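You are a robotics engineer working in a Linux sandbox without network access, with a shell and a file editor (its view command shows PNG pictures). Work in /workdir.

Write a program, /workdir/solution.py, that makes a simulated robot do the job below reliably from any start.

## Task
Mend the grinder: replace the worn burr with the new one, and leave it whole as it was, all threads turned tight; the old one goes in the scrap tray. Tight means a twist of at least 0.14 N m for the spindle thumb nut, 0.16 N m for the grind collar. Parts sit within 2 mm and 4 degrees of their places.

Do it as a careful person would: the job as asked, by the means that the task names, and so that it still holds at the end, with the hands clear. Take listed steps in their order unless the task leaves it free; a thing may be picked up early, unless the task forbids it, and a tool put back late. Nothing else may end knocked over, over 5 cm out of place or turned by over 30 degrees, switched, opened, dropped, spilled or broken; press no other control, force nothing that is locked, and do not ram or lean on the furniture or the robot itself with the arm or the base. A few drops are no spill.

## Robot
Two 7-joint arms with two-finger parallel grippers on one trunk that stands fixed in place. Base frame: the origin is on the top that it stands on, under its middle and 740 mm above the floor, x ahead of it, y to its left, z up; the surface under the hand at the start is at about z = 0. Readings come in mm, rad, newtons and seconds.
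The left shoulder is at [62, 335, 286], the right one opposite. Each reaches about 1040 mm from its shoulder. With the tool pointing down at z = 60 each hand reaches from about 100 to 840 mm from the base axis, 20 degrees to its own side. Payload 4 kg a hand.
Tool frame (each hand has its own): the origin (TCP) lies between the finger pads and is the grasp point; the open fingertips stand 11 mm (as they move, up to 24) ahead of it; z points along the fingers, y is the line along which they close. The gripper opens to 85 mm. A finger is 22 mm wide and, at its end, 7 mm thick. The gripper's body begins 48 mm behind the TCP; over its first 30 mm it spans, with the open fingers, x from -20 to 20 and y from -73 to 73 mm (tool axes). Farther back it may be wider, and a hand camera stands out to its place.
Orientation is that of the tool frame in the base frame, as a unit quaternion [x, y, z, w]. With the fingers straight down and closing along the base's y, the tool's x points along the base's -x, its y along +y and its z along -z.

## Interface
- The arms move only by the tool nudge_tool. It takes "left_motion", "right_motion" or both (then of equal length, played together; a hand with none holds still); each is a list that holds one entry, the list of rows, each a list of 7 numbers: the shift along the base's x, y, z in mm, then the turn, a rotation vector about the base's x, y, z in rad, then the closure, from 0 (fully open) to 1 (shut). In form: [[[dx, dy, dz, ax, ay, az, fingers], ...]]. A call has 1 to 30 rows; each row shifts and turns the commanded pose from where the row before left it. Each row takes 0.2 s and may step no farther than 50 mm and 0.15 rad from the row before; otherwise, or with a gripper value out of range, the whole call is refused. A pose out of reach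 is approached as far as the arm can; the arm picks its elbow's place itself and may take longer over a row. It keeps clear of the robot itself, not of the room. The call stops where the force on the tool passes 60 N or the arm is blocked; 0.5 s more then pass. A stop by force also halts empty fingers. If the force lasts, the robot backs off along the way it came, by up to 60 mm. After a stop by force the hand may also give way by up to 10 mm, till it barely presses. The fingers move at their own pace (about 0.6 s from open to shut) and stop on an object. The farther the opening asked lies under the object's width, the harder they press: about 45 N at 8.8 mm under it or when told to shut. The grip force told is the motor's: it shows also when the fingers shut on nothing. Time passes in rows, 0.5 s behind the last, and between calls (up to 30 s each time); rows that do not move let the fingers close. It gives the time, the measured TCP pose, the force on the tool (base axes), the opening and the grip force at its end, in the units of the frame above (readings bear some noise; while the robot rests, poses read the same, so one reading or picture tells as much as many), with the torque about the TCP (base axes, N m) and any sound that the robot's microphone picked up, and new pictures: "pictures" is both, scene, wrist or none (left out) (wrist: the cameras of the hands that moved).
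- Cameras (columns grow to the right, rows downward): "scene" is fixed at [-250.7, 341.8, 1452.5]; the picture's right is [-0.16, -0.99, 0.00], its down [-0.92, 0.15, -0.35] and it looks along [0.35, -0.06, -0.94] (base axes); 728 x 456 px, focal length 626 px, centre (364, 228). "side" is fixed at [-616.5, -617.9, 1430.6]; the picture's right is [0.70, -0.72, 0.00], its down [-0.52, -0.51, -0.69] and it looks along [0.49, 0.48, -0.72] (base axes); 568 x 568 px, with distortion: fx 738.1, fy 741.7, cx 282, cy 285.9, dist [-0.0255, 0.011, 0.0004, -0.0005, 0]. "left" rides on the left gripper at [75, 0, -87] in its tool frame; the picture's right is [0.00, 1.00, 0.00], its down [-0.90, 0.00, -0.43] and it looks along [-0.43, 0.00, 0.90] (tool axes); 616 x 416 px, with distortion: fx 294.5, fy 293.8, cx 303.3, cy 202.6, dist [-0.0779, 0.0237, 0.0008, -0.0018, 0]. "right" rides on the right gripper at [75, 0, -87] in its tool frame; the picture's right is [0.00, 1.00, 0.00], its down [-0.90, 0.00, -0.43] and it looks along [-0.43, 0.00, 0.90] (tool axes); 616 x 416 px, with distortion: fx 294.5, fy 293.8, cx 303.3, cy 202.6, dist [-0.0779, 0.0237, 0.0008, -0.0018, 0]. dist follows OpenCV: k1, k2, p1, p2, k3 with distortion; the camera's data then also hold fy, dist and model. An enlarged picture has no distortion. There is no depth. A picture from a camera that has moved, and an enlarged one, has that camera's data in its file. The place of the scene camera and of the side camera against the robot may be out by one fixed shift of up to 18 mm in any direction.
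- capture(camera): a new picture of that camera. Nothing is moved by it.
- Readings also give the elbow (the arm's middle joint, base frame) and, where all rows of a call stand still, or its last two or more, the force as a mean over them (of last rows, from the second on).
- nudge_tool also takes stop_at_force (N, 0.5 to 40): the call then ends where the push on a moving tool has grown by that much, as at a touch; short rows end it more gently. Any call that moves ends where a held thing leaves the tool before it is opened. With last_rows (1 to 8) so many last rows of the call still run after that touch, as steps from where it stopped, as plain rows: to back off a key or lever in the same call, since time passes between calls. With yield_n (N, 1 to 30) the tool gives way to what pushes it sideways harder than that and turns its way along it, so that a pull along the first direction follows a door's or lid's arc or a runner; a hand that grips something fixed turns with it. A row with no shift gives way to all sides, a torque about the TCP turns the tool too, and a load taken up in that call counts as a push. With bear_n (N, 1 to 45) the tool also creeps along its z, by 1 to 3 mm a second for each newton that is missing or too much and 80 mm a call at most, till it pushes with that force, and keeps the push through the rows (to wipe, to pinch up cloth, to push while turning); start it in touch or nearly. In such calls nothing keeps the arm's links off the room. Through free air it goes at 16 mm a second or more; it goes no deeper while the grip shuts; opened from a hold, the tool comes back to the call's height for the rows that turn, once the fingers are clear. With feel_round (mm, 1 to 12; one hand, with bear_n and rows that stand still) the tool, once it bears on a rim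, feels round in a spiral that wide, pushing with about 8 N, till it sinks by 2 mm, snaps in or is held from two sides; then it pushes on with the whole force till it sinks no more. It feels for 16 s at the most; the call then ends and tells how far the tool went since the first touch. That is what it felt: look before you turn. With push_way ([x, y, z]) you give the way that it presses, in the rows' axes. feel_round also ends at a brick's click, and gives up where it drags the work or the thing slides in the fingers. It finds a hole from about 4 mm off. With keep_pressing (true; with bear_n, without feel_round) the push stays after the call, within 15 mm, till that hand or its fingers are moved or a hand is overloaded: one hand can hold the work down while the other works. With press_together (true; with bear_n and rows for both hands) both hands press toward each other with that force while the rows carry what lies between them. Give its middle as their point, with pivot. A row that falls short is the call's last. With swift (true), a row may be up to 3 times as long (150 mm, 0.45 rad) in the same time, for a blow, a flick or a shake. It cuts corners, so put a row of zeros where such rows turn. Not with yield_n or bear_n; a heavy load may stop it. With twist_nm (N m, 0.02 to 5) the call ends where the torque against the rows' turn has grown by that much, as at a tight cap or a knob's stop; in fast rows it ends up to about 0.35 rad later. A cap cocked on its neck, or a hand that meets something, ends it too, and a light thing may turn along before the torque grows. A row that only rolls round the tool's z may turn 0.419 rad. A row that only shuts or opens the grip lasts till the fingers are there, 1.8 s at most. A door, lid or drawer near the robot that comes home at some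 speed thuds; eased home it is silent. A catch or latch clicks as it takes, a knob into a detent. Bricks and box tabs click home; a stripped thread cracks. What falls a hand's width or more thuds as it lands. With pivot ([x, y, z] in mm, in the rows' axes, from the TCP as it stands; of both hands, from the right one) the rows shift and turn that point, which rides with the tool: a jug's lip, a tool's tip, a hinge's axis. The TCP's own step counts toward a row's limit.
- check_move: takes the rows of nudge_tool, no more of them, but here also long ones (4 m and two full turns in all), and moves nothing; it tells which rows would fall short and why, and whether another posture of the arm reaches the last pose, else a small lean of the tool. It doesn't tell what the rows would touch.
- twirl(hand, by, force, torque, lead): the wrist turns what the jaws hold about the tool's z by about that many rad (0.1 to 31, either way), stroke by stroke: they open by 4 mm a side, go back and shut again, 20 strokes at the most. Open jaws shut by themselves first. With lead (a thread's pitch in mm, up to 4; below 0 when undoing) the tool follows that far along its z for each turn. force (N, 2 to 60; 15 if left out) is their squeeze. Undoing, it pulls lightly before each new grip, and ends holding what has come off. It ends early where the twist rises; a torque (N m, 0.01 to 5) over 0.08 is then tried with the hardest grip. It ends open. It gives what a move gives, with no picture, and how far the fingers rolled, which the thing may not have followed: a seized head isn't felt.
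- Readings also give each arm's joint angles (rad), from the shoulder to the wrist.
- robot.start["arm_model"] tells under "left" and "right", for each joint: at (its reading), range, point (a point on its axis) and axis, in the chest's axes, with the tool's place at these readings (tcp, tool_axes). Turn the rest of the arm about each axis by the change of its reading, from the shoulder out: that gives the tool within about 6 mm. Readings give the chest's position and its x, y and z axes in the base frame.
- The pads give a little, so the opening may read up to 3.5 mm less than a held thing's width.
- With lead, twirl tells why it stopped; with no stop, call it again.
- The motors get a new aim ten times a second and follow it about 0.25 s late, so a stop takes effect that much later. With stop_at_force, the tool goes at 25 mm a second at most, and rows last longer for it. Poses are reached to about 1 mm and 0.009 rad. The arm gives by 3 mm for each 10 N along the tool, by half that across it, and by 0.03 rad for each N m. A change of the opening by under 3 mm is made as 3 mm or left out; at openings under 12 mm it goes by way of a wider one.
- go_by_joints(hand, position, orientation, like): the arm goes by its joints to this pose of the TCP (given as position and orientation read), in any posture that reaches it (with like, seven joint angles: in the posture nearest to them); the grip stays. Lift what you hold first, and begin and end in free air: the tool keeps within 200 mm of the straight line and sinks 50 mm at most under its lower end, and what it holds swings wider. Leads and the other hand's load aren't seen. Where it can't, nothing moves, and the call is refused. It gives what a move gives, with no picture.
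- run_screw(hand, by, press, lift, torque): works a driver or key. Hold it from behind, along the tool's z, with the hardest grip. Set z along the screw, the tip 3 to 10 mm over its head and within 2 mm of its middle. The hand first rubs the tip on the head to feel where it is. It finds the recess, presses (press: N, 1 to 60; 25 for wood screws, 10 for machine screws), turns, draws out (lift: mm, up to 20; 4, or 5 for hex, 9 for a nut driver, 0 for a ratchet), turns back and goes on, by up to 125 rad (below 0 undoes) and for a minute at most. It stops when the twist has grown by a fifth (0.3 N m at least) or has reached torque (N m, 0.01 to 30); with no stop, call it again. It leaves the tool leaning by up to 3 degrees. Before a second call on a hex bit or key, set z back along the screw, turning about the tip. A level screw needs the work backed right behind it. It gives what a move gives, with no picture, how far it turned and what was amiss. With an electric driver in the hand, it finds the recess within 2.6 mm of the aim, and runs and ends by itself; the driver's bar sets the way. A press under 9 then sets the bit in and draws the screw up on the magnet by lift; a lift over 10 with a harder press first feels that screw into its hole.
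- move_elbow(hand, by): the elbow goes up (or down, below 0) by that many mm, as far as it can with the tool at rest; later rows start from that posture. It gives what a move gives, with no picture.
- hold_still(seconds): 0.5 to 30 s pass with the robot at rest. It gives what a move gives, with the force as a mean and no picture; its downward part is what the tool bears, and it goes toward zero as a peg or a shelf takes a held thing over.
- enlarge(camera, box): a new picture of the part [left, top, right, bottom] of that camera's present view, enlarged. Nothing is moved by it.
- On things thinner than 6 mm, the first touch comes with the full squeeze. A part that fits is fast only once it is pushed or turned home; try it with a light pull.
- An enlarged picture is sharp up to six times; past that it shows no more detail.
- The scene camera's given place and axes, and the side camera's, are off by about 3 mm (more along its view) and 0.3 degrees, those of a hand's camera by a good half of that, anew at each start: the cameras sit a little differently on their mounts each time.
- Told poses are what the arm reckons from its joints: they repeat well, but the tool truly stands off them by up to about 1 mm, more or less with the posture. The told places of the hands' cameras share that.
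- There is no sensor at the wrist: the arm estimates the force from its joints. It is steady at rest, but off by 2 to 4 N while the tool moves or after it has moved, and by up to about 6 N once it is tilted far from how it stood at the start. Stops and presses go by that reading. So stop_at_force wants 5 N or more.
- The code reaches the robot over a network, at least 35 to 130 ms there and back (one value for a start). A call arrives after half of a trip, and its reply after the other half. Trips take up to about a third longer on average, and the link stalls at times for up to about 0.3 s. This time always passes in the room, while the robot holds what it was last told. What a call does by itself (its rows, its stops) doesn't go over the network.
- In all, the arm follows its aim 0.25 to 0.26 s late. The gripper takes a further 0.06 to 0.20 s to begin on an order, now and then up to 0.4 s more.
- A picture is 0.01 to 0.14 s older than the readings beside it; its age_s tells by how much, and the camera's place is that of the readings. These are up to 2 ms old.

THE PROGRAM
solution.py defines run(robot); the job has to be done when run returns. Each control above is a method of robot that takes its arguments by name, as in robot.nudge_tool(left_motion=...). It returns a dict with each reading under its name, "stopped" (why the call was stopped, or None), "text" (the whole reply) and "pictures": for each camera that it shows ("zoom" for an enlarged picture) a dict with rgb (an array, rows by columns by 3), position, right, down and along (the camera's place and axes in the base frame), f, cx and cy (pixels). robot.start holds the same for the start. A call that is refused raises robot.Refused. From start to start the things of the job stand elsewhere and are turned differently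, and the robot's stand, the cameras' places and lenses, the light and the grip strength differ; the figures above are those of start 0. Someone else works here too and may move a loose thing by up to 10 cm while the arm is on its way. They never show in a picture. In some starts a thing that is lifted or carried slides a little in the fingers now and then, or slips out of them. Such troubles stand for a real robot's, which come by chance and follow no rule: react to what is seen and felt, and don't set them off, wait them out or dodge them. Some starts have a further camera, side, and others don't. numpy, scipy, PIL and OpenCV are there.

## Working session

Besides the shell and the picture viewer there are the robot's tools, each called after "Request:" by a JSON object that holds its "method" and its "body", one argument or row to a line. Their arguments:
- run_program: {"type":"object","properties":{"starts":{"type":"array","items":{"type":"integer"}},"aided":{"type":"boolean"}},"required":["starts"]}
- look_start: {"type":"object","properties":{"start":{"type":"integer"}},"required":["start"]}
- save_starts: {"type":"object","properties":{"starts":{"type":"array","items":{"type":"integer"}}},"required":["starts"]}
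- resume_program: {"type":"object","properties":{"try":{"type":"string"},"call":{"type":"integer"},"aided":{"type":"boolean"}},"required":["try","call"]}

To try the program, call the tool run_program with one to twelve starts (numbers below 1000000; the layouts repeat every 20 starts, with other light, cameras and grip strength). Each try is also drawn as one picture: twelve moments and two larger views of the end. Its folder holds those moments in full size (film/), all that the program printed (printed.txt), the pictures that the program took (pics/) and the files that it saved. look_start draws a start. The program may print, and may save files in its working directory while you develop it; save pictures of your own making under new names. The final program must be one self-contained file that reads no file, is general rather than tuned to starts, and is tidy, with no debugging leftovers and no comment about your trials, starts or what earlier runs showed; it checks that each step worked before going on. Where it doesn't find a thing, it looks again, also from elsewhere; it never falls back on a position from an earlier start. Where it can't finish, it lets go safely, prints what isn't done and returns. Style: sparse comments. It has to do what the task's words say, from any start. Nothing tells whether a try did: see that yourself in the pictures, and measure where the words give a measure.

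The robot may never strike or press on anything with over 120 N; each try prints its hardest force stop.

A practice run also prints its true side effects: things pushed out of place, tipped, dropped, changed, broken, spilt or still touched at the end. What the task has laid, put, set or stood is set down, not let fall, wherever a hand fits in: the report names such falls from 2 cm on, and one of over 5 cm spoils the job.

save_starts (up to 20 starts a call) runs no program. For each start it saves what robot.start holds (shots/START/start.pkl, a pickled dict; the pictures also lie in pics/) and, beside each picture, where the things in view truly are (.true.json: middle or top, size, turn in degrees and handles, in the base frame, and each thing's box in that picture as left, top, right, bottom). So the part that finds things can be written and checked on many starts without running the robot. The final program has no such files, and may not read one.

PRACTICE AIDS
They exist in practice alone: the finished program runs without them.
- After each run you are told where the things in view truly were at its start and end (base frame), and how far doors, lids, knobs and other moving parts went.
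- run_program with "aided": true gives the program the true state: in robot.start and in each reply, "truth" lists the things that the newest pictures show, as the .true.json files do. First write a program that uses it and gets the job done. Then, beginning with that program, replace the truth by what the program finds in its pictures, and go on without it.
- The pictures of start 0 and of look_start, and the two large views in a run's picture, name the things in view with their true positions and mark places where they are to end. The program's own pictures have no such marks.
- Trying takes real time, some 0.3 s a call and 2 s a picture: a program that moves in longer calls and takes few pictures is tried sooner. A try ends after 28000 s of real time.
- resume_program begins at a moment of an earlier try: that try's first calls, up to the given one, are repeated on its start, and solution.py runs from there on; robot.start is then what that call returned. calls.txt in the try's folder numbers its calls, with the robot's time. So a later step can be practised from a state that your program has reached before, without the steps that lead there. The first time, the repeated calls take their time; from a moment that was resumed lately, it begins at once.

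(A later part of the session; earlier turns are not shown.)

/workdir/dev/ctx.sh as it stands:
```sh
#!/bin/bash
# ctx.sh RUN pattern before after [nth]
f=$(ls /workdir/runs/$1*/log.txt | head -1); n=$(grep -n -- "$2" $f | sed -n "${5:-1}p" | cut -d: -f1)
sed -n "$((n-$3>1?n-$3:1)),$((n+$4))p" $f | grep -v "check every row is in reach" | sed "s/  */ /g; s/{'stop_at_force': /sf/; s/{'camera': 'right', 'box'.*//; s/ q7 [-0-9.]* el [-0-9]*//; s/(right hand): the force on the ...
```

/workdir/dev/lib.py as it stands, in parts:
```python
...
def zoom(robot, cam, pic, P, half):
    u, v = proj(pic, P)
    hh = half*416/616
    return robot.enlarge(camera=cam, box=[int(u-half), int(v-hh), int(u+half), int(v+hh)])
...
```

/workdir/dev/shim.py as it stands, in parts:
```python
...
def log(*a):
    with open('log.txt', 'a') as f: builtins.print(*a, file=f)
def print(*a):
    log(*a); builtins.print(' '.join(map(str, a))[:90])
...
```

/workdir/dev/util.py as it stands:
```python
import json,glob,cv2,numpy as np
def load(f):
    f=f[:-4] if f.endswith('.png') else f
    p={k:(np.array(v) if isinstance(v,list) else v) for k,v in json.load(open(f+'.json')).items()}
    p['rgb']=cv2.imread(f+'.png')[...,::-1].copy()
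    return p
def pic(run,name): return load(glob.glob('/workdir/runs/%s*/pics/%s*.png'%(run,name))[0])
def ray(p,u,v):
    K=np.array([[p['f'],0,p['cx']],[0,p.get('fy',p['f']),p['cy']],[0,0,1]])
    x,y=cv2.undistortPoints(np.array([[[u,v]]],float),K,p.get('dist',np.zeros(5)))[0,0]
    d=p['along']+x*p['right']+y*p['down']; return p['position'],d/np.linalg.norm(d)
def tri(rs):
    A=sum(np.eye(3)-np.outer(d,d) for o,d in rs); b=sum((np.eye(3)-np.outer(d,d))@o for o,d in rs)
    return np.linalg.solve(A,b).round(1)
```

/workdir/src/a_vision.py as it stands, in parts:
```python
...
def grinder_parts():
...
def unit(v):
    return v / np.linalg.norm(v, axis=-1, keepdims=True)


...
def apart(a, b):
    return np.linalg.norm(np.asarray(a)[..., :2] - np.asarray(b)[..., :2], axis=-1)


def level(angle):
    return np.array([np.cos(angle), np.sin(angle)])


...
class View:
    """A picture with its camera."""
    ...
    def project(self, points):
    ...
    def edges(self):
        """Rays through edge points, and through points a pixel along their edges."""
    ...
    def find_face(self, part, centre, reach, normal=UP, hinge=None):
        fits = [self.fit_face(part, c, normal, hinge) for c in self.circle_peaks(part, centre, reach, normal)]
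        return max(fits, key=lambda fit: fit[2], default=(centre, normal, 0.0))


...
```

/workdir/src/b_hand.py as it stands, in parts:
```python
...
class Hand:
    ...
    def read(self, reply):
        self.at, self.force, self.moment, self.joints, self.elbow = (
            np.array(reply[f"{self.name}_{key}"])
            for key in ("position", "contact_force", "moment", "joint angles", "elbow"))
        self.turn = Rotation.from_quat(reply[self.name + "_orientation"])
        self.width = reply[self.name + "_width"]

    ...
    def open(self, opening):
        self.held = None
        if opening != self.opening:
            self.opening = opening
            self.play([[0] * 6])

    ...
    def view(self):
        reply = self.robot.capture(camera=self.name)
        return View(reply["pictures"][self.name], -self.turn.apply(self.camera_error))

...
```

View /workdir/v/m.png

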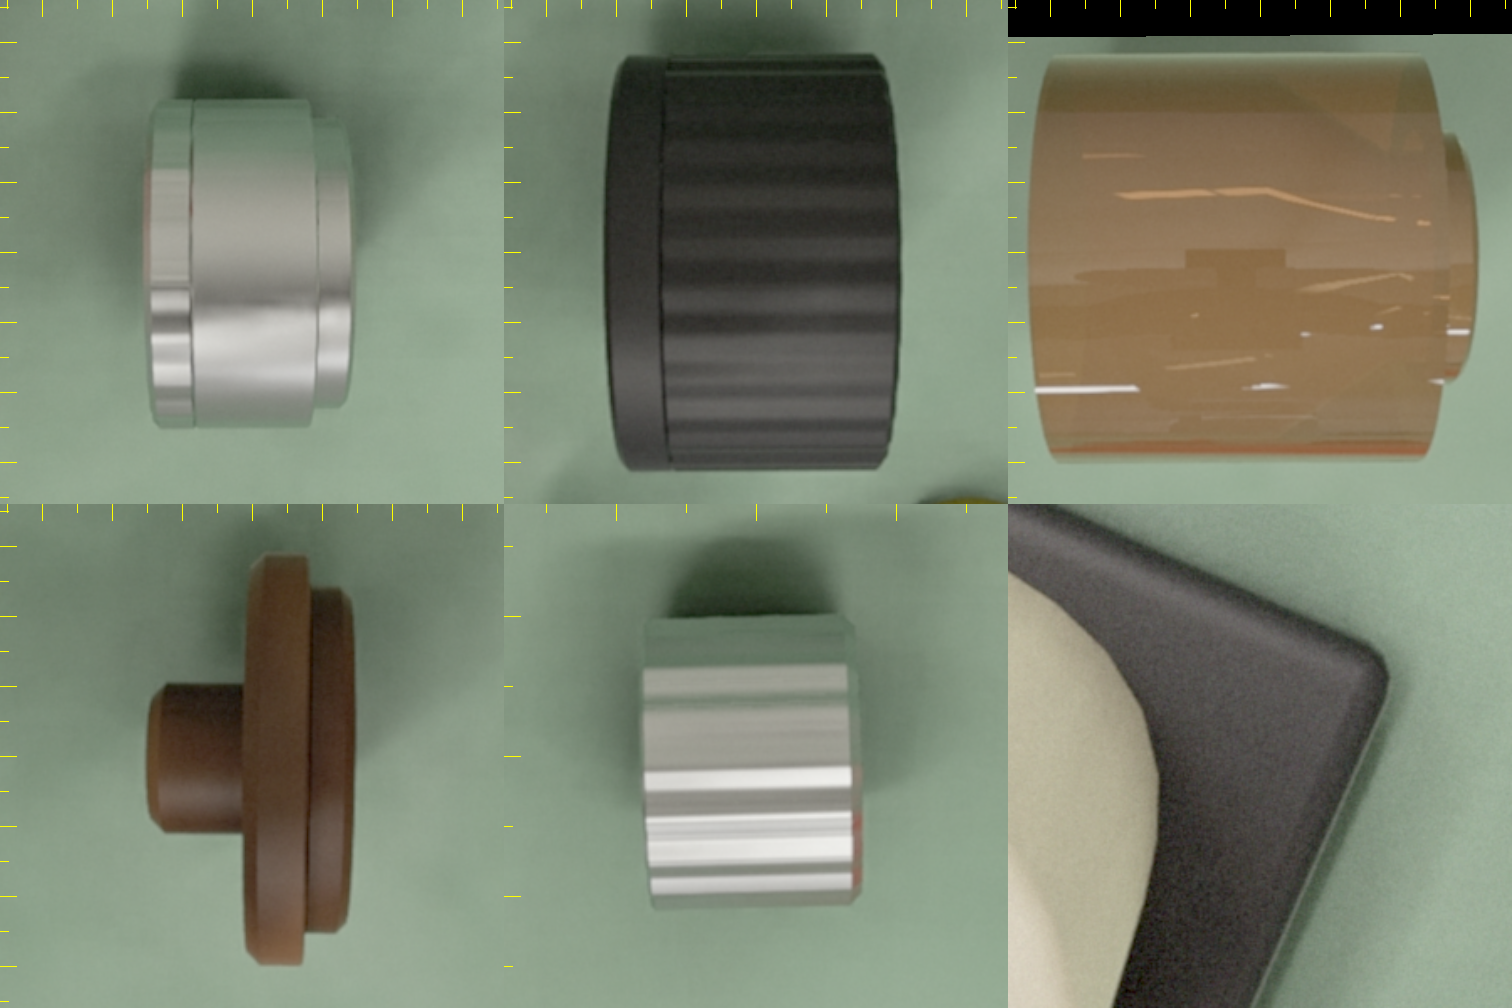

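```bash
cd /workdir && mkdir -p old/v2 && cp src/*.py old/v2/
cat > dev/p_pose.py <<'E'
from functools import lru_cache
from scipy.optimize import minimize

PROFILES = {
 'lid': ((0, 0), (24.5, 0), (24.5, 6), (29.3, 6), (29.3, 13), (10.5, 13.5), (10.5, 27), (0, 28)),
 'hopper': ((15, 0), (17.7, 0), (17.7, 6), (29, 6), (29, 56), (26, 56), (26, 9), (15, 9)),
 'collar': ((26.2, 0), (29.5, 0), (29.5, 36), (18.9, 36), (18.9, 29.5), (26.2, 29.5)),
 'ring': ((17, 0), (20.5, 0), (20.5, 5), (23.3, 5), (23.3, 21.3), (23.3, 27), (13.9, 27), (13.9, 21.3), (17, 21.3)),
 'nut': ((4.5, 0), (10.2, 0), (10.2, 15), (4.5, 15)),
 'worn burr': ((4.75, 0), (16, 0), (16, 9), (9.5, 22), (4.75, 22)),
}
PROFILES['new burr'] = PROFILES['worn burr']
WAIST = {'lid': 10, 'hopper': 31, 'collar': 18, 'ring': 15, 'nut': 7.5, 'new burr': 6, 'worn burr': 6}


@lru_cache(None)
def visible_lines(profile, side, height):
    """Points and tangents of the edges that a turned shape shows to an eye at (side, 0, height)."""
    eye = np.array([side, 0.0, height])
    lines = []
    for (r, z), (s, w) in zip(profile, profile[1:] + profile[:1]):
        lines += [(*(r * level(a)), z, *level(a + np.pi / 2), 0) for a in np.linspace(0, 2 * np.pi, int(2 * r))]
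        cosine = (r + (s - r) * (height - z) / (w - z)) / max(side, 1) if w > z + 2 else 1
        if abs(cosine) < 1:
            for a in np.arccos(cosine) * np.array([-1, 1]):
                ends = np.array([[*(r * level(a)), z], [*(s * level(a)), w]])
                lines += [(*p, *unit(ends[1] - ends[0])) for p in np.linspace(*ends, int((w - z) / 3) + 2)[1:-1]]
    points, tangents = np.hsplit(np.array(lines), 2)
    solid = cv2.erode(cv2.fillPoly(np.zeros((300, 300), np.uint8), [np.int32(4 * np.array(profile) + 4)], 1), None)
    way = points[:, None] + unit(eye - points)[:, None] * np.arange(1, 70)[:, None]
    r, z = (np.clip(4 * v + 4.5, 0, 299).astype(int) for v in (apart(way, [0, 0]), way[..., 2]))
    seen = ~solid[z, r].any(1)
    return points[seen], tangents[seen]


class Sighting:
    def __init__(self, view, place):
        self.view = view
        first, second = (view.project(view.origin + rays) for rays in view.edges)
        slope = np.arctan2(*(second - first).T)
        scale = np.linalg.norm(place - view.origin) / view.f[0]
        self.fields = []
        for k in range(12):
            blank = np.ones(view.rgb.shape[:2], np.uint8)
            u, v = np.clip(np.rint(first[np.abs(np.sin(slope - k * np.pi / 12)) < 0.36]), 0, np.array(blank.shape[::-1]) - 1).astype(int).T
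            blank[v, u] = 0
            self.fields.append(cv2.distanceTransform(blank, cv2.DIST_L2, 3) * scale)
        self.fields = np.array(self.fields, np.float32)
        self.fields[:, [0, -1]] = self.fields[:, :, [0, -1]] = 9

    def lines(self, part, middle, axis):
        foot = middle - part.waist * axis
        eye = self.view.origin - foot
        x = unit(eye - (eye @ axis) * axis)
        frame = np.array([x, np.cross(axis, x), axis])
        points, tangents = visible_lines(part.profile, *np.round(frame[::2] @ eye / 8) * 8)
        first, second = (self.view.project(foot + p @ frame) for p in (points, points + tangents))
        return first, np.rint(np.arctan2(*(second - first).T) / np.pi * 12).astype(int) % 12

    def match(self, pixels, slopes, slack):
        u, v = (np.clip(pixels[..., i] + 0.5, 0, self.fields.shape[2 - i] - 1).astype(int) for i in (0, 1))
        return 1 / (1 + (self.fields[slopes, v, u] / slack) ** 2)


def find_pose(part, views, place, reach):
    sightings = [Sighting(view, place) for view in views]
    step = 1 + part.radius / 15
    middles = place + np.mgrid[-reach:reach:step, -reach:reach:step, -24:25:2 * step].reshape(3, -1).T
    k = np.arange(240)
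    z = np.linspace(-1, 1, len(k))
    axes = np.c_[(np.sqrt(1 - z * z) * level(2.4 * k)).T, z]
    scores = np.zeros((len(axes), len(middles)))
    for s in sightings:
        size = step * s.view.f[0] / np.linalg.norm(place - s.view.origin)
        shifts, index = np.unique(np.rint((s.view.project(middles) - s.view.project(place)) / size), axis=0, return_inverse=True)
        for row, axis in zip(scores, axes):
            pixels, slopes = s.lines(part, place, axis)
            row += (s.match((pixels + size * shifts[:, None]).astype(np.float32), slopes, 0.7 * step) - 0.35).sum(1)[index.ravel()]

    def cost(x, slack):
        return -sum((s.match(*s.lines(part, x[:3], unit(x[3:])), slack) - 0.35).sum() for s in sightings)

    fits = []
    best = scores.max(1)
    for _ in range(8):
        i = best.argmax()
        x = np.r_[middles[scores[i].argmax()], axes[i] * part.radius]
        best[axes @ axes[i] > 0.9] = -np.inf
        for slack in (1.6, 0.7):
            fit = minimize(cost, x, (slack,), "Nelder-Mead", options=dict(initial_simplex=x + 2 * slack * np.eye(7, 6), maxfev=200))
            x = fit.x
        fits.append(fit)
    fits.sort(key=lambda fit: fit.fun)
    x = fits[0].x
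    support = [s.match(*s.lines(part, x[:3], unit(x[3:])), 0.7).mean() for s in sightings]
    rival = next((f.fun for f in fits if unit(f.x[3:]) @ unit(x[3:]) < 0.8), 0)
    return x[:3], unit(x[3:]), np.round(support, 2), round(-fits[0].fun), round(-rival), sightings
E
cat > dev/t_pose.py <<'E'
import sys,time; sys.path.insert(0,'dev')
from util import *
exec(open('src/a_vision.py').read()); exec(open('dev/p_pose.py').read())
np.set_printoptions(suppress=True,precision=2)
P={p.name:p for p in grinder_parts()}
for n,p in P.items(): p.profile=PROFILES[n]; p.waist=WAIST[n]
rows=[]
for name,ns,c in [('ring',(323,326,329),[283,-58,24]),('collar',(352,356,360),[313,38,30]),('hopper',(381,385,388),[555,-44,29]),('nut',(412,417,420),[536,-152,10]),('lid',(443,447,450),[473,69,29])]:
    views=[View(pic('022',str(n))) for n in ns]
    t=time.time(); m,a,sup,sc,rv,S=find_pose(P[name],views,np.array(c)+[9,-7,-5.],24)
    print(name,m,a,sup,sc,rv,round(time.time()-t,1))
    ims=[]
    for s in S:
        im=(255*(s.view.rgb/255)**0.6).astype(np.uint8)[...,::-1].copy()
        im[s.fields.min(0)==0]=(255,255,0)
        for u,v in s.lines(P[name],m,a)[0]: cv2.circle(im,(int(u),int(v)),2,(0,0,255),-1)
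        ims.append(cv2.resize(im,None,fx=.7,fy=.7,interpolation=cv2.INTER_AREA))
    rows.append(np.hstack(ims))
cv2.imwrite('v/m.png',np.vstack(rows))
E
python3 dev/t_pose.py
```

```text
ring [285.4  -60.07  25.49] [ 0.79 -0.61  0.08] [0.52 0.65 0.61] 122 114 3.5
collar [312.83  37.59  30.91] [ 0.83 -0.56 -0.01] [0.59 0.61 0.54] 91 74 3.1
hopper [562.3  -43.19  30.11] [ 0.51 -0.86 -0.02] [0.49 0.5  0.73] 115 54 3.4
nut [ 536.28 -152.3    11.86] [ 0.34 -0.94  0.06] [0.81 0.85 0.81] 72 72 2.3
lid [469.91  72.38  28.88] [ 0.69 -0.72 -0.03] [0.6  0.58 0.67] 124 30 2.8
```

View /workdir/v/m.png

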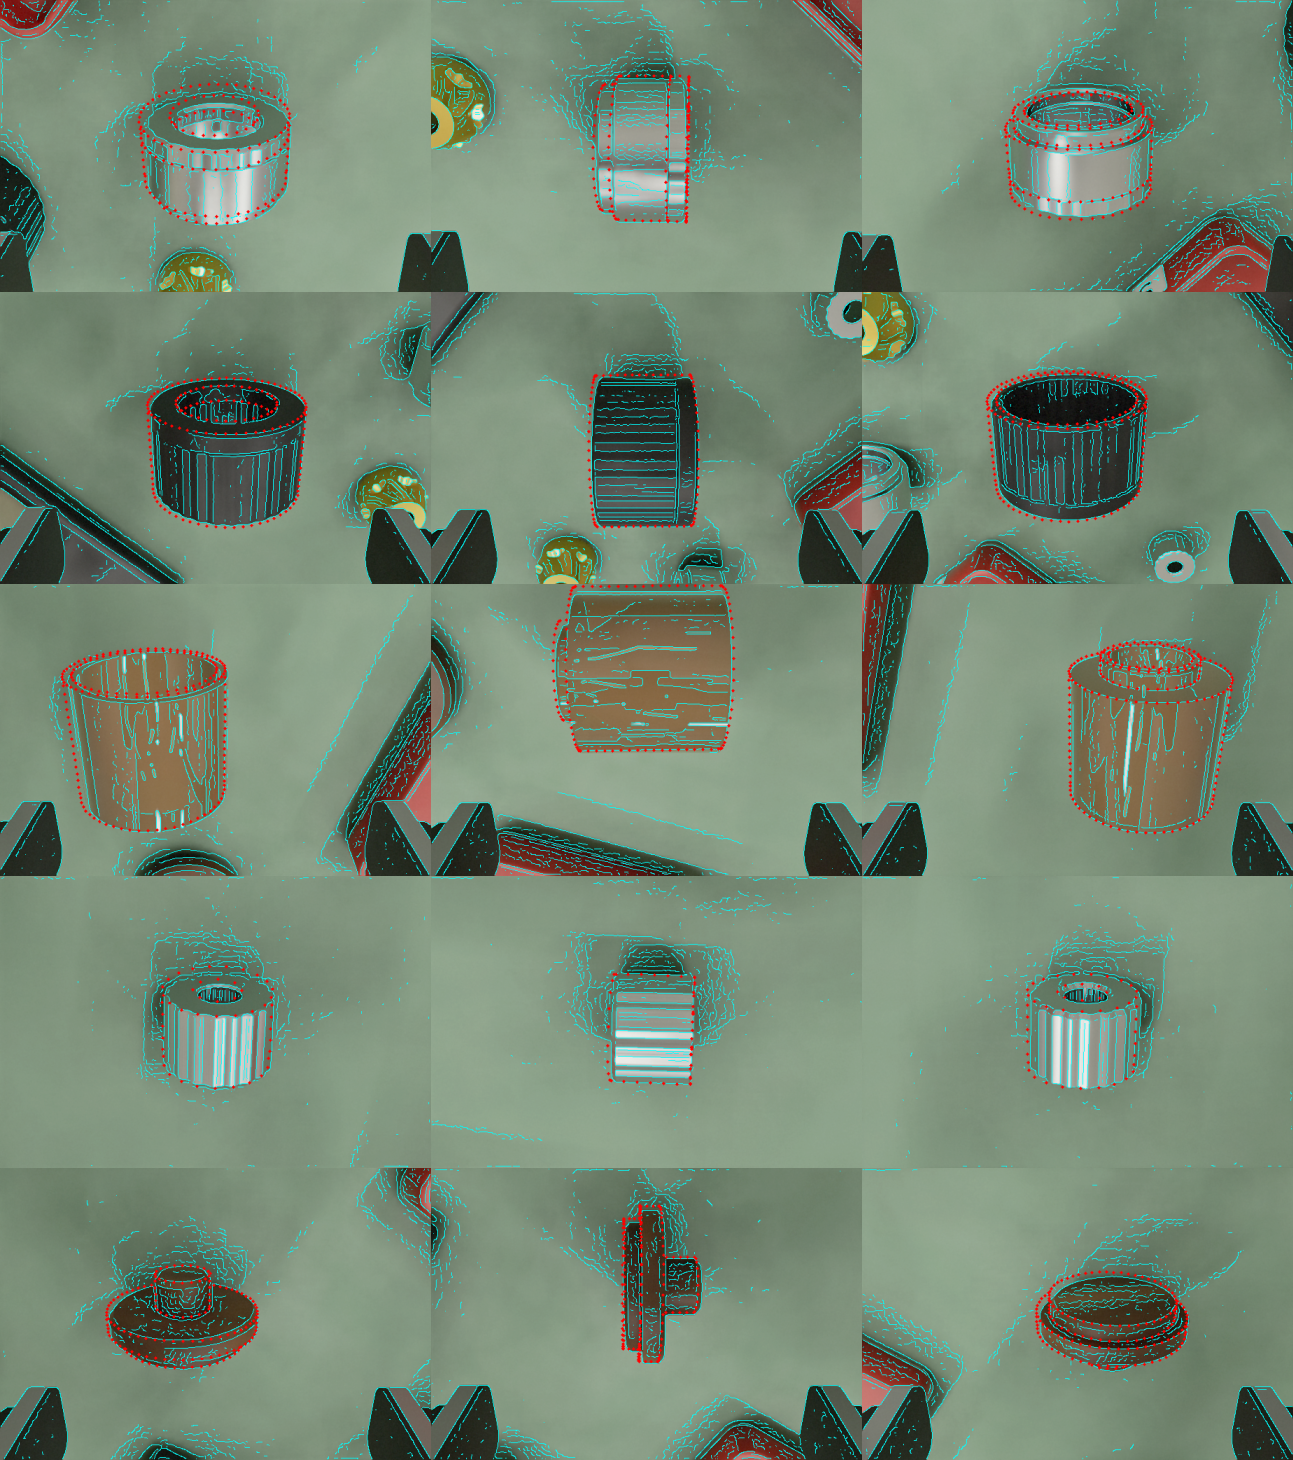

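```bash
cd /workdir && cat > dev/bias.py <<'E'
import re,glob,sys,numpy as np
np.set_printoptions(suppress=True,precision=1,linewidth=200)
num=r'[-\d.e]+'
for f in sorted(glob.glob('/workdir/runs/%s*/log.txt'%sys.argv[1])):
    out=[];seen=set();step=0
    for l in open(f):
        if l.startswith('STEP'): step=int(l.split()[1])
        m=re.match(r'  < measure \((\w+) \[(.*?)\] \((%s)\)\) = \(\[(.*?)\]'%num,l)
        if m and step>7 and m[1] not in seen:
            seen.add(m[1]); a=np.array(m[2].split(),float); b=np.array(m[4].split(),float)
            t=np.arctan2(a[1]+335,a[0]-62)+float(m[3]); d=(b-a)[:2]
            out.append('%s %+.1f %+.1f'%(m[1][:3],d@[np.cos(t),np.sin(t)],d@[np.sin(t),-np.cos(t)]))
    print(f.split('/')[3],' | '.join(out))
E
python3 dev/bias.py 021; W=170 dev/ctx.sh 021_start42 "does not sit" 42 0 | head -34
```

```text
021_start40 nut -0.7 -0.3 | rin +0.1 +0.4 | col -0.2 -0.1 | hop +0.5 +0.0 | lid -11.0 -21.0
021_start41 nut +0.2 -0.3 | rin -0.6 +0.5 | col +0.0 -0.5 | hop -0.9 -0.2 | lid -0.5 -0.2
021_start42 nut +0.3 -0.6 | rin -0.8 +0.1 | col +0.3 -0.5 | hop +0.6 -0.4 | lid -0.0 -0.3
021_start43 nut -0.1 +0.3 | rin +0.8 +0.0 | col +0.2 +0.5 | hop +0.7 +0.2 | lid +0.0 +0.3
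021_start45 nut +0.8 -0.2 | rin +0.3 +0.1 | col +0.8 -0.0 | hop -0.0 -0.2 | lid +0.3 -0.3
021_start46 nut +0.1 +0.1 | rin -0.1 -0.0 | col +0.1 +0.0 | hop +0.6 -0.1 | lid +0.6 -0.1
021_start47 nut +0.5 -0.4 | rin -0.1 -0.9 | col +0.5 -0.9 | hop -0.3 -0.5 | lid +0.9 -1.3
021_start48 
021_start49 nut -0.4 -0.1 | rin -0.2 -0.1 | col -0.3 -0.1 | hop +0.2 -0.2 | lid -0.7 -0.3
021_start51 
021_start52 nut +0.6 -0.1 | rin -2.1 +0.2 | col +1.1 -0.0 | hop -0.6 -0.4 | lid +0.4 -0.0
021_start53 nut -1.4 +0.4 | rin +0.0 +0.1 | col -1.1 +0.5 | hop -2.9 +0.1
 TRUTH new burr [400.0, 22.0, 11.0] 0 121.0
```

```bash
cd /workdir && for r in 42 53; do grep -A400 "STEP 11" runs/021_start$r/log.txt | grep -v "check every\|enlarge\|capture" | sed "s/  */ /g; s/{'stop_at_force': /sf/; s/ q7 [-0-9.]* el [-0-9]*//; s/(right hand): the force on the tool changed.*/touch/; s/ Mz [-0-9.]*//" | cut -c1-150 | sed -n 4,34p | grep -v find_face; echo; done
```

```text
 < choose_roll (hopper [491.9 -27.9 0. ]) = 0.00
 #474 t735.2 r n7 d[ 149.5 -140. -41.2] a-0.43 o80 -> [455.9, -55.4, 187.5] w 80.3 g 0.0 F [0.8, 0.4, -0.4] 
 #475 t736.4 r n3 d[ -0.1 0.2 -59.8] a-0.00 o80 -> [456.1, -55.1, 127.8] w 80.3 g 0.0 F [1.1, 0.6, 2.5] 
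 < measure (hopper [491.9 -27.9 0. ] (0.00)) = ([492.14 -27.28 0. ] -0.07)
 > grasp (hopper 0.00)
 #477 t737.7 r n3 d[36.7 26.9 0. ] a-0.00 o80 -> [492.4, -27.7, 127.7] w 80.3 g 0.0 F [0.5, -0.7, -0.4] 
 #478 t738.7 r n2 d[ -0. 0.1 -41.9] a-0.00 o80 -> [492.7, -27.6, 85.3] w 80.3 g 0.1 F [1.3, -1.9, 0.0] 
 #479 t740.8 r n8 d[ 0. 0. -36.9] a0.00 o80 sf9} -> [492.4, -27.8, 48.7] w 80.3 g 0.1 F [0.6, -1.0, -0.5] 
 #480 t742.0 r n1 d[0. 0. 0.] a0.00 o44 -> [492.2, -27.6, 49.6] w 57.3 g 37.6 F [0.8, -2.5, 0.8] 
 > put_on (hopper collar)
 < in_hand (hopper) = [ 1.68 0.73 -7. ]
 #483 t744.4 r n7 d[ 0. -0. 175.] a-0.00 o44 -> [492.2, -28.0, 224.1] w 57.3 g 38.3 F [-1.5, -1.6, -0.9] 
 TRUTH hopper [493.0, -28.0, 202.0] 0 -109.0
 #484 t746.7 r n9 d[-186.6 113.6 5. ] a0.42 o44 -> [305.8, 86.2, 229.8] w 57.3 g 37.9 F [1.7, -1.2, -1.2] 
 TRUTH hopper [306.0, 87.0, 208.0] 0 -85.0
 < measure (collar [328.16 125.13 121. ]) = ([327.94 124.65 121. ] 122.28)
 TRUTH hopper [305.0, 87.0, 207.0] 0 -85.0
 < in_hand (hopper) = [ 1.69 0.74 -7. ]
 #487 t748.3 r n3 d[22.2 38.3 0. ] a-0.00 o44 -> [327.7, 124.6, 228.6] w 57.3 g 37.4 F [0.6, -1.1, -0.8] 
 TRUTH hopper [328.0, 125.0, 207.0] 0 -85.0
 #488 t749.2 r n2 d[ 0. -0. -15.] a-0.00 o44 -> [327.7, 124.7, 213.9] w 57.3 g 37.9 F [1.8, -0.7, -0.2] 
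 TRUTH hopper [328.0, 125.0, 192.0] 0 -85.0
 #489 t751.0 r n6 d[ 0. 0. -18.] a0.00 o44 sf6} -> [328.0, 123.7, 196.4] w 57.3 g 37.5 F [1.5, -2.9, 0.6] 
 TRUTH new burr [329.0, 125.0, 137.0] 0 174.0
 TRUTH ring [328.0, 124.0, 137.0] 0 -81.0
 TRUTH hopper [327.0, 123.0, 186.0] 15 -84.0
 TRUTH nut [329.0, 125.0, 155.0] 0 -118.0

 < choose_roll (hopper [412.2 -43.8 0. ]) = 0.00
 #499 t756.3 r n6 d[ 79.6 -177.3 -41.2] a-0.39 o80 -> [378.7, -74.1, 187.9] w 80.8 g 0.2 F [-0.8, -0.2, -0.1] 
 #500 t757.5 r n3 d[ -0.2 0.2 -59.7] a0.00 o80 -> [378.5, -72.4, 127.4] w 80.8 g 0.1 F [-0.5, 0.5, 0.1] 
 < measure (hopper [412.2 -43.8 0. ] (0.00)) = ([410.08 -45.74 0. ] -4.13)
 < choose_roll (hopper [410.08 -45.74 0. ]) = 0.00
 #504 t759.2 r n1 d[-2.3 -2. 0.1] a-0.00 o80 -> [376.5, -74.7, 127.7] w 80.8 g 0.1 F [0.4, -1.7, -0.4] 
 < measure (hopper [410.08 -45.74 0. ] (0.00)) = ([410.29 -45.64 0. ] -4.35)
 > grasp (hopper 0.00)
 #506 t760.7 r n3 d[34.7 28.9 0. ] a-0.00 o80 -> [410.9, -46.3, 127.6] w 80.8 g 0.0 F [0.8, 0.1, -0.5] 
 #507 t761.7 r n2 d[ -0.1 0.1 -41.9] a0.00 o80 -> [410.4, -46.3, 85.5] w 80.8 g 0.1 F [0.2, -1.1, -0.2] 
 #508 t763.9 r n8 d[ 0. 0. -36.9] a0.00 o80 sf9} -> [410.3, -45.5, 49.1] w 80.8 g 0.0 F [0.3, 0.0, -1.3] 
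 #509 t765.1 r n1 d[0. 0. 0.] a0.00 o44 -> [410.5, -45.5, 49.3] w 57.6 g 39.0 F [0.6, -0.2, -0.8] 
 > put_on (hopper collar)
 < in_hand (hopper) = [ 5.07 -0.99 -7. ]
 #512 t767.7 r n7 d[ 0. 0. 175.] a0.00 o44 -> [411.1, -46.0, 224.8] w 57.6 g 39.2 F [-0.5, 0.3, -1.2] 
 TRUTH hopper [411.0, -46.0, 204.0] 0 -125.0
 #513 t769.9 r n8 d[-112.5 150.6 4.9] a0.39 o44 -> [297.7, 104.8, 229.4] w 57.6 g 38.7 F [1.3, -0.2, -0.7] 
 TRUTH hopper [298.0, 105.0, 208.0] 0 -103.0
 < measure (collar [319.17 144.52 121. ]) = ([318.79 144.76 121. ] 118.57)
 < in_hand (hopper) = [ 5.11 -1.07 -7. ]
 #516 t771.6 r n3 d[21. 40. 0.] a0.00 o44 -> [319.8, 144.6, 229.0] w 57.6 g 38.4 F [0.0, -0.4, -0.7] 
 TRUTH hopper [320.0, 145.0, 208.0] 0 -103.0
 #517 t772.6 r n2 d[ -0.1 0. -15.1] a0.00 o44 -> [319.4, 144.7, 214.4] w 57.6 g 38.4 F [0.5, -0.8, -0.9] 
 TRUTH hopper [320.0, 145.0, 193.0] 0 -103.0
 #518 t774.8 r n7 d[ 0. 0. -18.1] a0.00 o44 sf6} -> [319.5, 146.3, 200.8] w 57.3 g 38.7 F [1.5, 2.8, -0.7] ["stopped in row 7 touch
 TRUTH hopper [320.0, 147.0, 186.0] 14 -109.0
```

```bash
cd /workdir && cat dev/collect.py; grep -h "measure (hopper\|TRUTH hopper" runs/021_start53/log.txt | head -12
```

```text
# gathers zoom pictures with their find_face arguments from logs -> dev/faces.pkl
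import re,glob,pickle,sys,numpy as np
sys.path.insert(0,'dev'); from util import load
out=[]
for d in sorted(glob.glob('runs/%s*'%sys.argv[1])):
    L=open(d+'/log.txt').read().split('\n'); n=None
    for i,l in enumerate(L):
        m=re.match(r'\s+#(\d+) .* enlarge',l)
        if m: n=int(m.group(1))
        m=re.match(r'  < find_face \(([a-z ]+) \[(.*?)\] (\d+)\)',l)
        if m:
            kind='hand' if 'in_hand' in L[i+1] else 'look'
            out.append(dict(run=d.split('/')[-1],n=n,part=m.group(1),face=np.array(m.group(2).split(),float),reach=int(m.group(3)),kind=kind,file=f'{d}/pics/{n:03d}_zoom'))
        m=re.match(r'  camera \[(.*?)\]',l)
        if m: out.append(dict(run=d.split('/')[-1],kind='cam',err=np.array(m.group(1).split(),float)))
pickle.dump(out,open('dev/faces.pkl','wb')); print(len(out))
        TRUTH hopper [318.0, 146.0, 179.0] 0 -102.0
        TRUTH hopper [319.0, 145.0, 179.0] 0 -102.0
  < measure (hopper [318.99 145.72 151.  ]) = ([318.76 148.03 151.  ] 149.08)
        TRUTH hopper [318.0, 146.0, 179.0] 0 -102.0
        TRUTH hopper [318.0, 147.0, 188.0] 0 -102.0
        TRUTH hopper [318.0, 146.0, 198.0] 0 -102.0
        TRUTH hopper [318.0, 146.0, 204.0] 0 -102.0
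        TRUTH hopper [391.0, -63.0, 203.0] 0 -125.0
        TRUTH hopper [390.0, -62.0, 145.0] 0 -125.0
        TRUTH hopper [390.0, -62.0, 146.0] 0 -125.0
        TRUTH hopper [411.0, -46.0, 98.0] 0 -125.0
        TRUTH hopper [410.0, -45.0, 44.0] 0 -125.0
```

```bash
cd /workdir && cat > dev/t_faces.py <<'E'
import sys,pickle,re; sys.path.insert(0,'dev')
from util import *
exec(open('src/a_vision.py').read())
np.set_printoptions(suppress=True,precision=1,linewidth=220)
P={p.name:p for p in grinder_parts()}
import copy
P['neck']=copy.copy(P['lid']); P['neck'].__dict__.update(name='neck',radius=24.5,circles=((24.5,0),(21.5,0)))
F=pickle.load(open('dev/faces.pkl','rb'))
err={f['run']:f['err'] for f in F if f['kind']=='cam'}
F=[f for f in F if f['kind']=='look']
def view(f):
    p=load(f['file']); x=unit(np.array([*(p['position']-f['face'])[:2],0])); y=np.array([x[1],-x[0],0]); e=err[f['run']]
    return View(p,-(e[0]*x+e[1]*y))
def draw(f,v,c):
    im=(255*(v.rgb/255)**0.6).astype(np.uint8)[...,::-1].copy(); raw=im.copy()
    for u,w in np.rint(v.project(v.origin+v.edges[0])).astype(int): im[min(w,im.shape[0]-1),min(u,im.shape[1]-1)]=(255,255,0)
    for r,h in P[f['part']].circles:
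        for u,w in v.project(c+np.c_[r*level(np.arange(0,6.28,.1)).T,np.full(63,h)]): cv2.circle(im,(round(u),round(w)),1,(0,0,255),-1)
    u,w=v.project(c); R=(P[f['part']].radius+5)*v.f[0]/np.linalg.norm(c-v.origin)
    return [cv2.resize(cv2.getRectSubPix(i,(int(2*R),)*2,(u,w)),(380,380)) for i in (raw,im)]
E
python3 - <<'E'
exec(open('/workdir/dev/t_faces.py').read())
ims=[]
for f in [f for f in F if f['part']=='hopper' and f['run'].endswith('53')][:2]+[f for f in F if f['part']=='ring' and f['run'].endswith('52')][:2]:
    v=view(f); c,_,s=v.find_face(P[f['part']],f['face'],f['reach']); print(f['n'],c-f['face'],s); ims.append(np.vstack(draw(f,v,c)))
cv2.imwrite('v/m.png',np.hstack(ims))
E
```

```text
Traceback (most recent call last):
  File "<stdin>", line 4, in <module>
  File "<string>", line 12, in view
  File "/workdir/dev/util.py", line 4, in load
    p={k:(np.array(v) if isinstance(v,list) else v) for k,v in json.load(open(f+'.json')).items()}
                                                                         ~~~~^^^^^^^^^^^
FileNotFoundError: [Errno 2] No such file or directory: 'runs/021_start53/pics/048_zoom.json'
```

View /workdir/v/m.png

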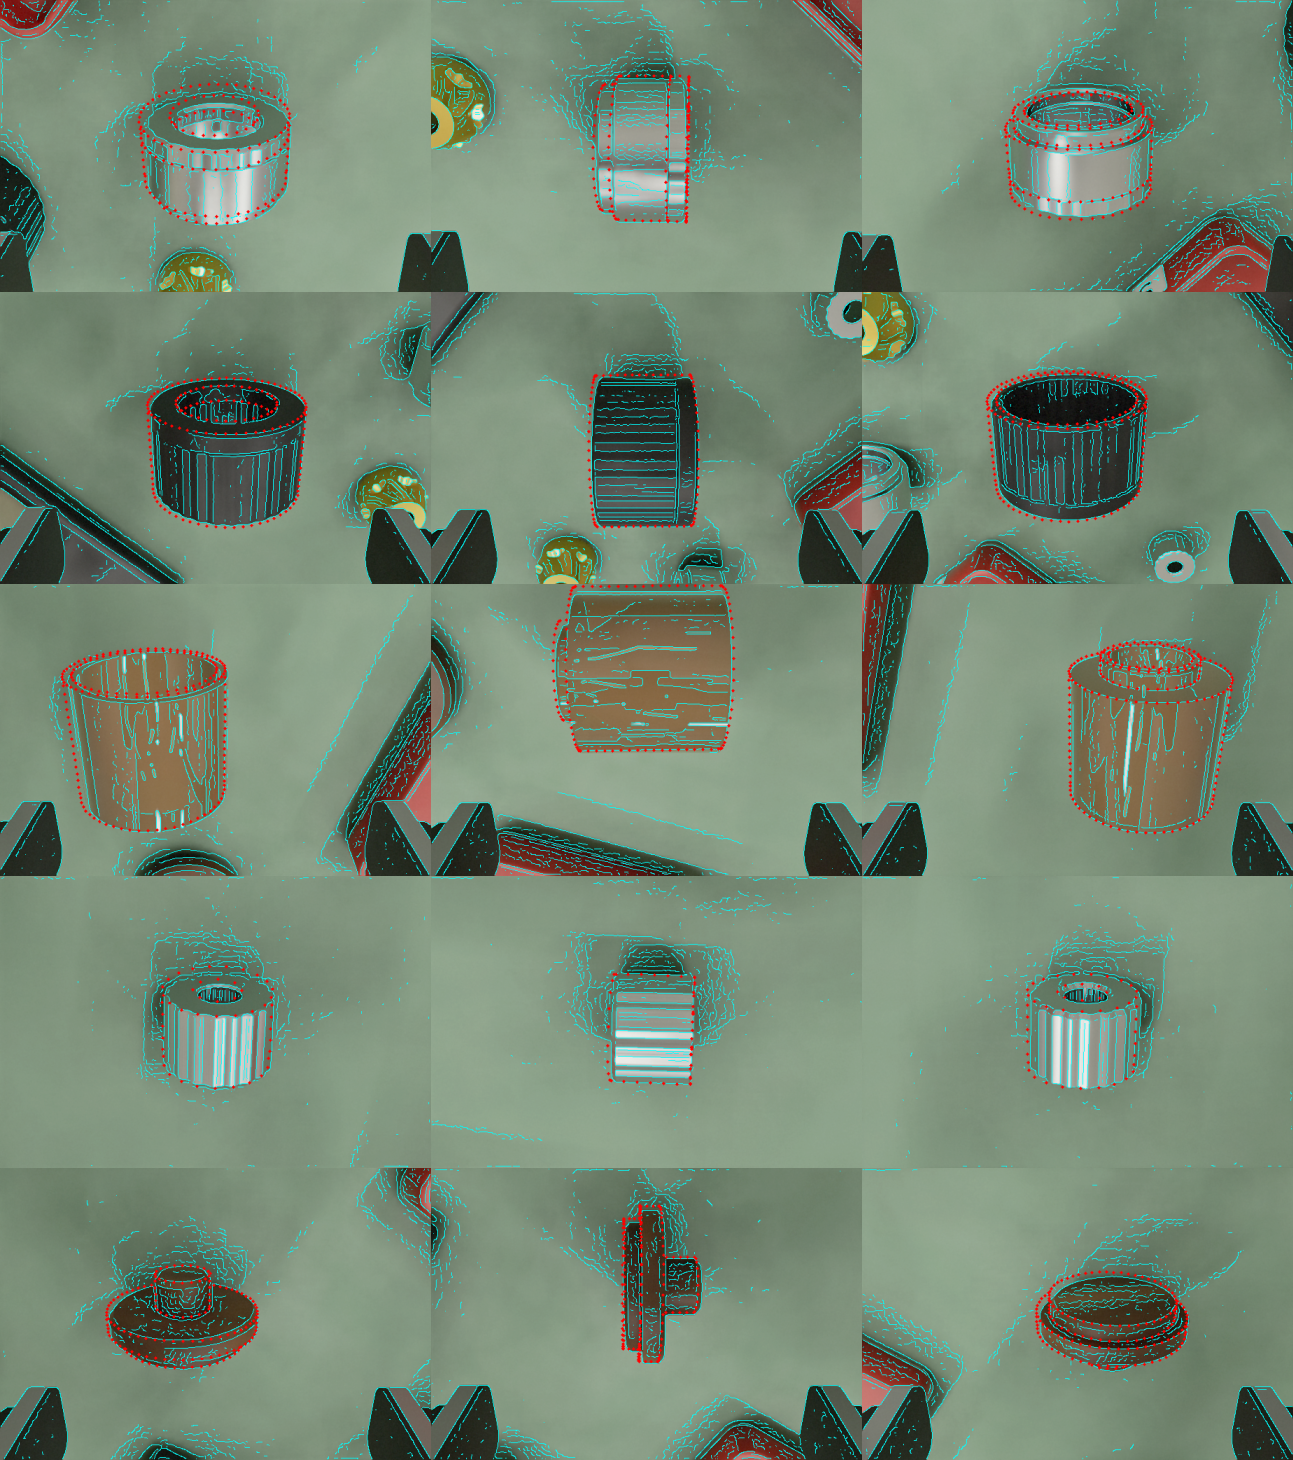

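```bash
cd /workdir && ls runs/021_start53/pics/*zoom.png | wc -l; grep -c enlarge runs/021_start53/log.txt; python3 - <<'E'
s=open('dev/collect.py').read()
s=s.replace("; n=None","; n=None; Z=iter(sorted(glob.glob(d+'/pics/*zoom.png'),key=lambda f:int(f.split('/')[-1].split('_')[0])))").replace("if m: n=int(m.group(1))","if m: n=int(m.group(1)); z=next(Z)").replace("f'{d}/pics/{n:03d}_zoom'","z")
open('dev/collect.py','w').write(s)
E
python3 dev/collect.py 021 && python3 - <<'E'
exec(open('/workdir/dev/t_faces.py').read())
ims=[]
for f in [f for f in F if f['part']=='hopper' and f['run'].endswith('53')][:2]+[f for f in F if f['part']=='ring' and f['run'].endswith('52')][:2]:
    v=view(f); c,_,s=v.find_face(P[f['part']],f['face'],f['reach']); print(f['n'],c-f['face'],s); ims.append(np.vstack(draw(f,v,c)))
cv2.imwrite('v/f.png',np.hstack(ims))
E
```

```text
66
66
574
48 [-0.4  2.  -1.9] 0.7777777777777778
501 [-2.8 -2.5 -4.1] 1.0
125 [0.3 0.6 0.9] 1.0
137 [-0.2  0.9  0.7] 1.0
```

View /workdir/v/f.png

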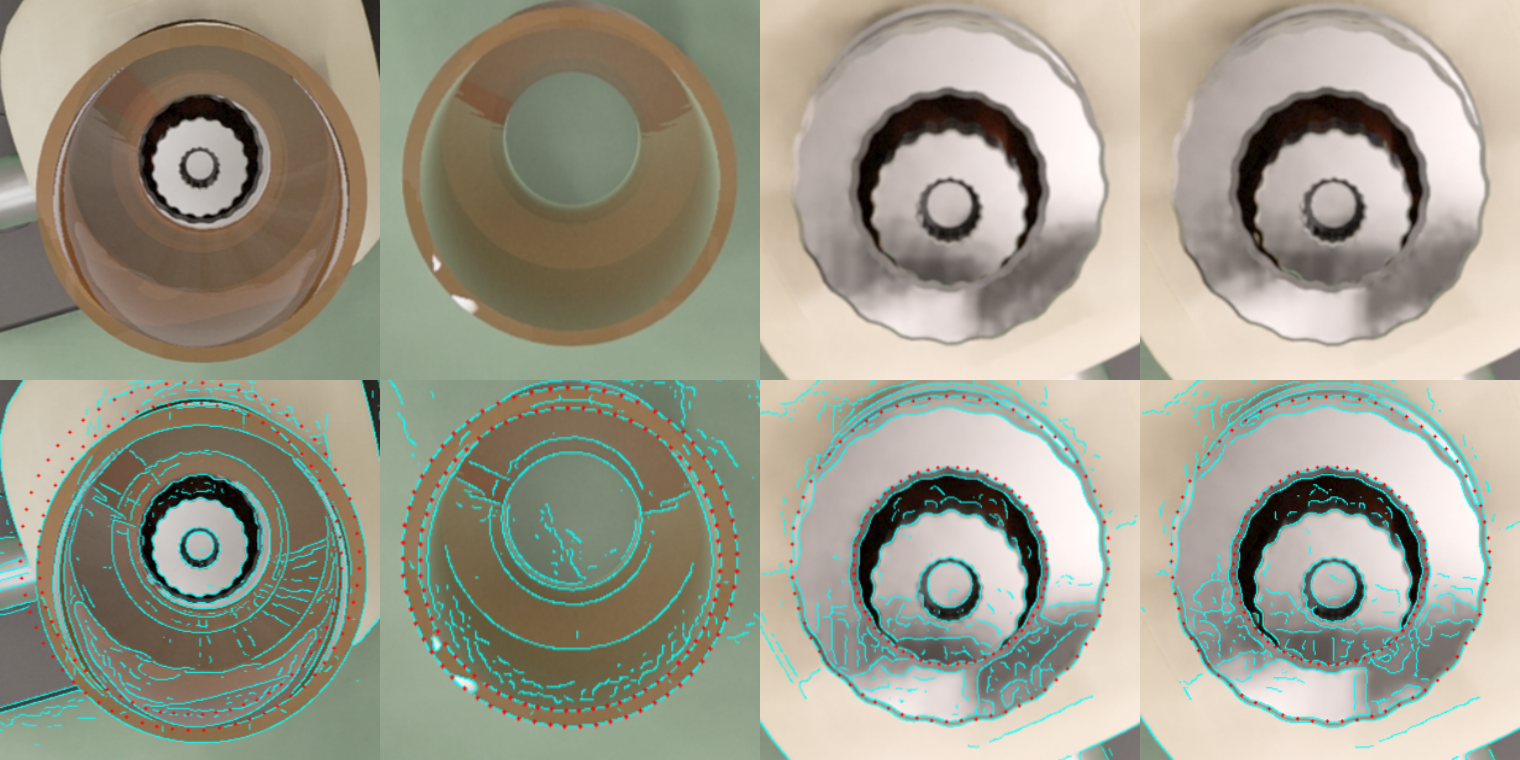

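```bash
cd /workdir && cat > dev/slides.py <<'E'
import re,glob,sys,numpy as np
np.set_printoptions(suppress=True,precision=1)
G={'lid':25,'hopper':21,'collar':9,'ring':17.5,'nut':19.5,'worn burr':15.5,'new burr':15.5}
for f in sorted(glob.glob('/workdir/runs/%s*/log.txt'%sys.argv[1])):
    g=0; last=None
    for l in open(f):
        m=re.search(r'#(\d+).*-> \[(.*?)\] w ([\d.]+) g ([\d.]+)',l)
        if m: n=m[1]; at=np.array(m[2].split(','),float); g=float(m[4])
        if g<10: last=None
        m=re.match(r'\s+TRUTH ([a-z ]+) \[(.*?)\] (\d+)',l)
        if m and g>10 and m[1] in G:
            d=np.array(m[2].split(','),float)-at+[0,0,G[m[1]]]
            if np.linalg.norm(d)<11 and (np.abs(d).max()>1.7 or int(m[3])>2) and (last is None or np.abs(d-last).max()>1.5):
                print(f.split('/')[3],n,m[1],d,m[3]); last=d
E
python3 dev/slides.py 021; ls runs/018_start40
```

```text
021_start40 53 hopper [0.2 1.9 0. ] 0
021_start40 243 worn burr [0.2 1.9 0.8] 0
021_start40 335 nut [0.5 0.  1.9] 0
021_start40 343 nut [0.7 0.2 2.8] 0
021_start40 351 nut [0.2 0.2 4.1] 0
021_start40 355 nut [0.7 0.2 4.6] 0
021_start40 375 nut [0.7 1.  3.2] 0
021_start40 459 collar [1.8 1.  0.4] 0
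021_start41 59 hopper [-0.3 -1.9 -0.3] 0
021_start41 118 collar [ 0.2 -0.7  1.7] 0
021_start41 135 ring [-0.4 -1.7  0.2] 0
021_start41 330 nut [ 0.3 -1.2 -2.3] 0
021_start41 433 nut [-0.1 -0.2  2.3] 0
021_start42 282 new burr [0.3 1.7 0.7] 0
021_start42 333 nut [-0.4  0.3  1.8] 0
021_start42 341 nut [-0.5  0.3  2.9] 0
021_start42 349 nut [-0.1  0.1  4.3] 0
021_start42 353 nut [-0.4  0.3  4. ] 0
021_start42 361 nut [-0.6 -0.1  4.7] 0
021_start42 484 hopper [-0.8  0.8 -1.8] 0
021_start42 489 hopper [-1.  -0.7 10.6] 15
021_start43 334 nut [-0.2  0.4  2.3] 0
021_start43 342 nut [0.3 0.3 2.9] 0
021_start43 350 nut [0.  0.3 3.9] 0
021_start43 354 nut [-0.3  0.5  3.5] 0
021_start43 394 ring [-0.5 -2.1  0.6] 0
021_start45 338 nut [-0.1 -0.2  3.4] 0
021_start45 346 nut [-0.2  0.1  4.1] 0
021_start45 350 nut [-0.4  0.2  4.7] 0
021_start45 358 nut [-0.5 -0.3  3.2] 0
021_start45 445 ring [ 1.3 -0.3  7.3] 0
021_start46 337 nut [ 0.4 -0.4  2.6] 0
021_start46 345 nut [ 0.4 -0.1  3.7] 0
021_start46 349 nut [ 0.6 -0.3  3.5] 0
021_start46 357 nut [0.2 0.1 3. ] 0
021_start47 339 nut [0.  0.6 2.9] 0
021_start47 347 nut [-0.1  0.6  3.8] 0
021_start47 351 nut [-0.3  0.8  4. ] 0
021_start47 359 nut [0.5 0.4 3.8] 0
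021_start47 563 collar [1.9 0.6 1.1] 0
021_start47 596 collar [ 1.9  0.  -0.8] 0
021_start47 701 lid [-0.1 -1.7 -0.7] 0
021_start48 108 collar [-0.4 -0.4  2.1] 0
021_start49 329 nut [-0.8  0.6  2.1] 0
021_start49 337 nut [-0.8  0.2  3.2] 0
021_start49 345 nut [-0.9  0.6  4.2] 0
021_start49 349 nut [-1.   0.4  4.1] 0
021_start49 357 nut [-1.4  0.2  3.6] 0
021_start52 81 worn burr [0.8 0.3 3.4] 0
021_start52 422 nut [0.6 0.3 3. ] 0
021_start52 514 ring [-0.6 -1.9 -0.8] 0
021_start53 52 hopper [-0.9 -2.2 -0.3] 0
021_start53 304 nut [ 0.9  1.8 -0.3] 0
021_start53 330 nut [0.1 0.  1.8] 0
021_start53 338 nut [0.3 0.1 3.1] 0
021_start53 346 nut [-0.1  0.2  4.2] 0
021_start53 350 nut [0.2 0.1 4.1] 0
021_start53 415 collar [ 0.1  0.8 -4.1] 0
021_start53 518 hopper [0.5 0.7 6.2] 14
021_start53 528 hopper [-0.4 -0.7  3.7] 8
021_start53 597 hopper [6.8 8.  2.1] 85
021_start53 621 hopper [ 1.7 10.5  2. ] 86
calls.txt
film.png
printed.txt
solution.py
state00.txt
state01.txt
state02.txt
state03.txt
state04.txt
```

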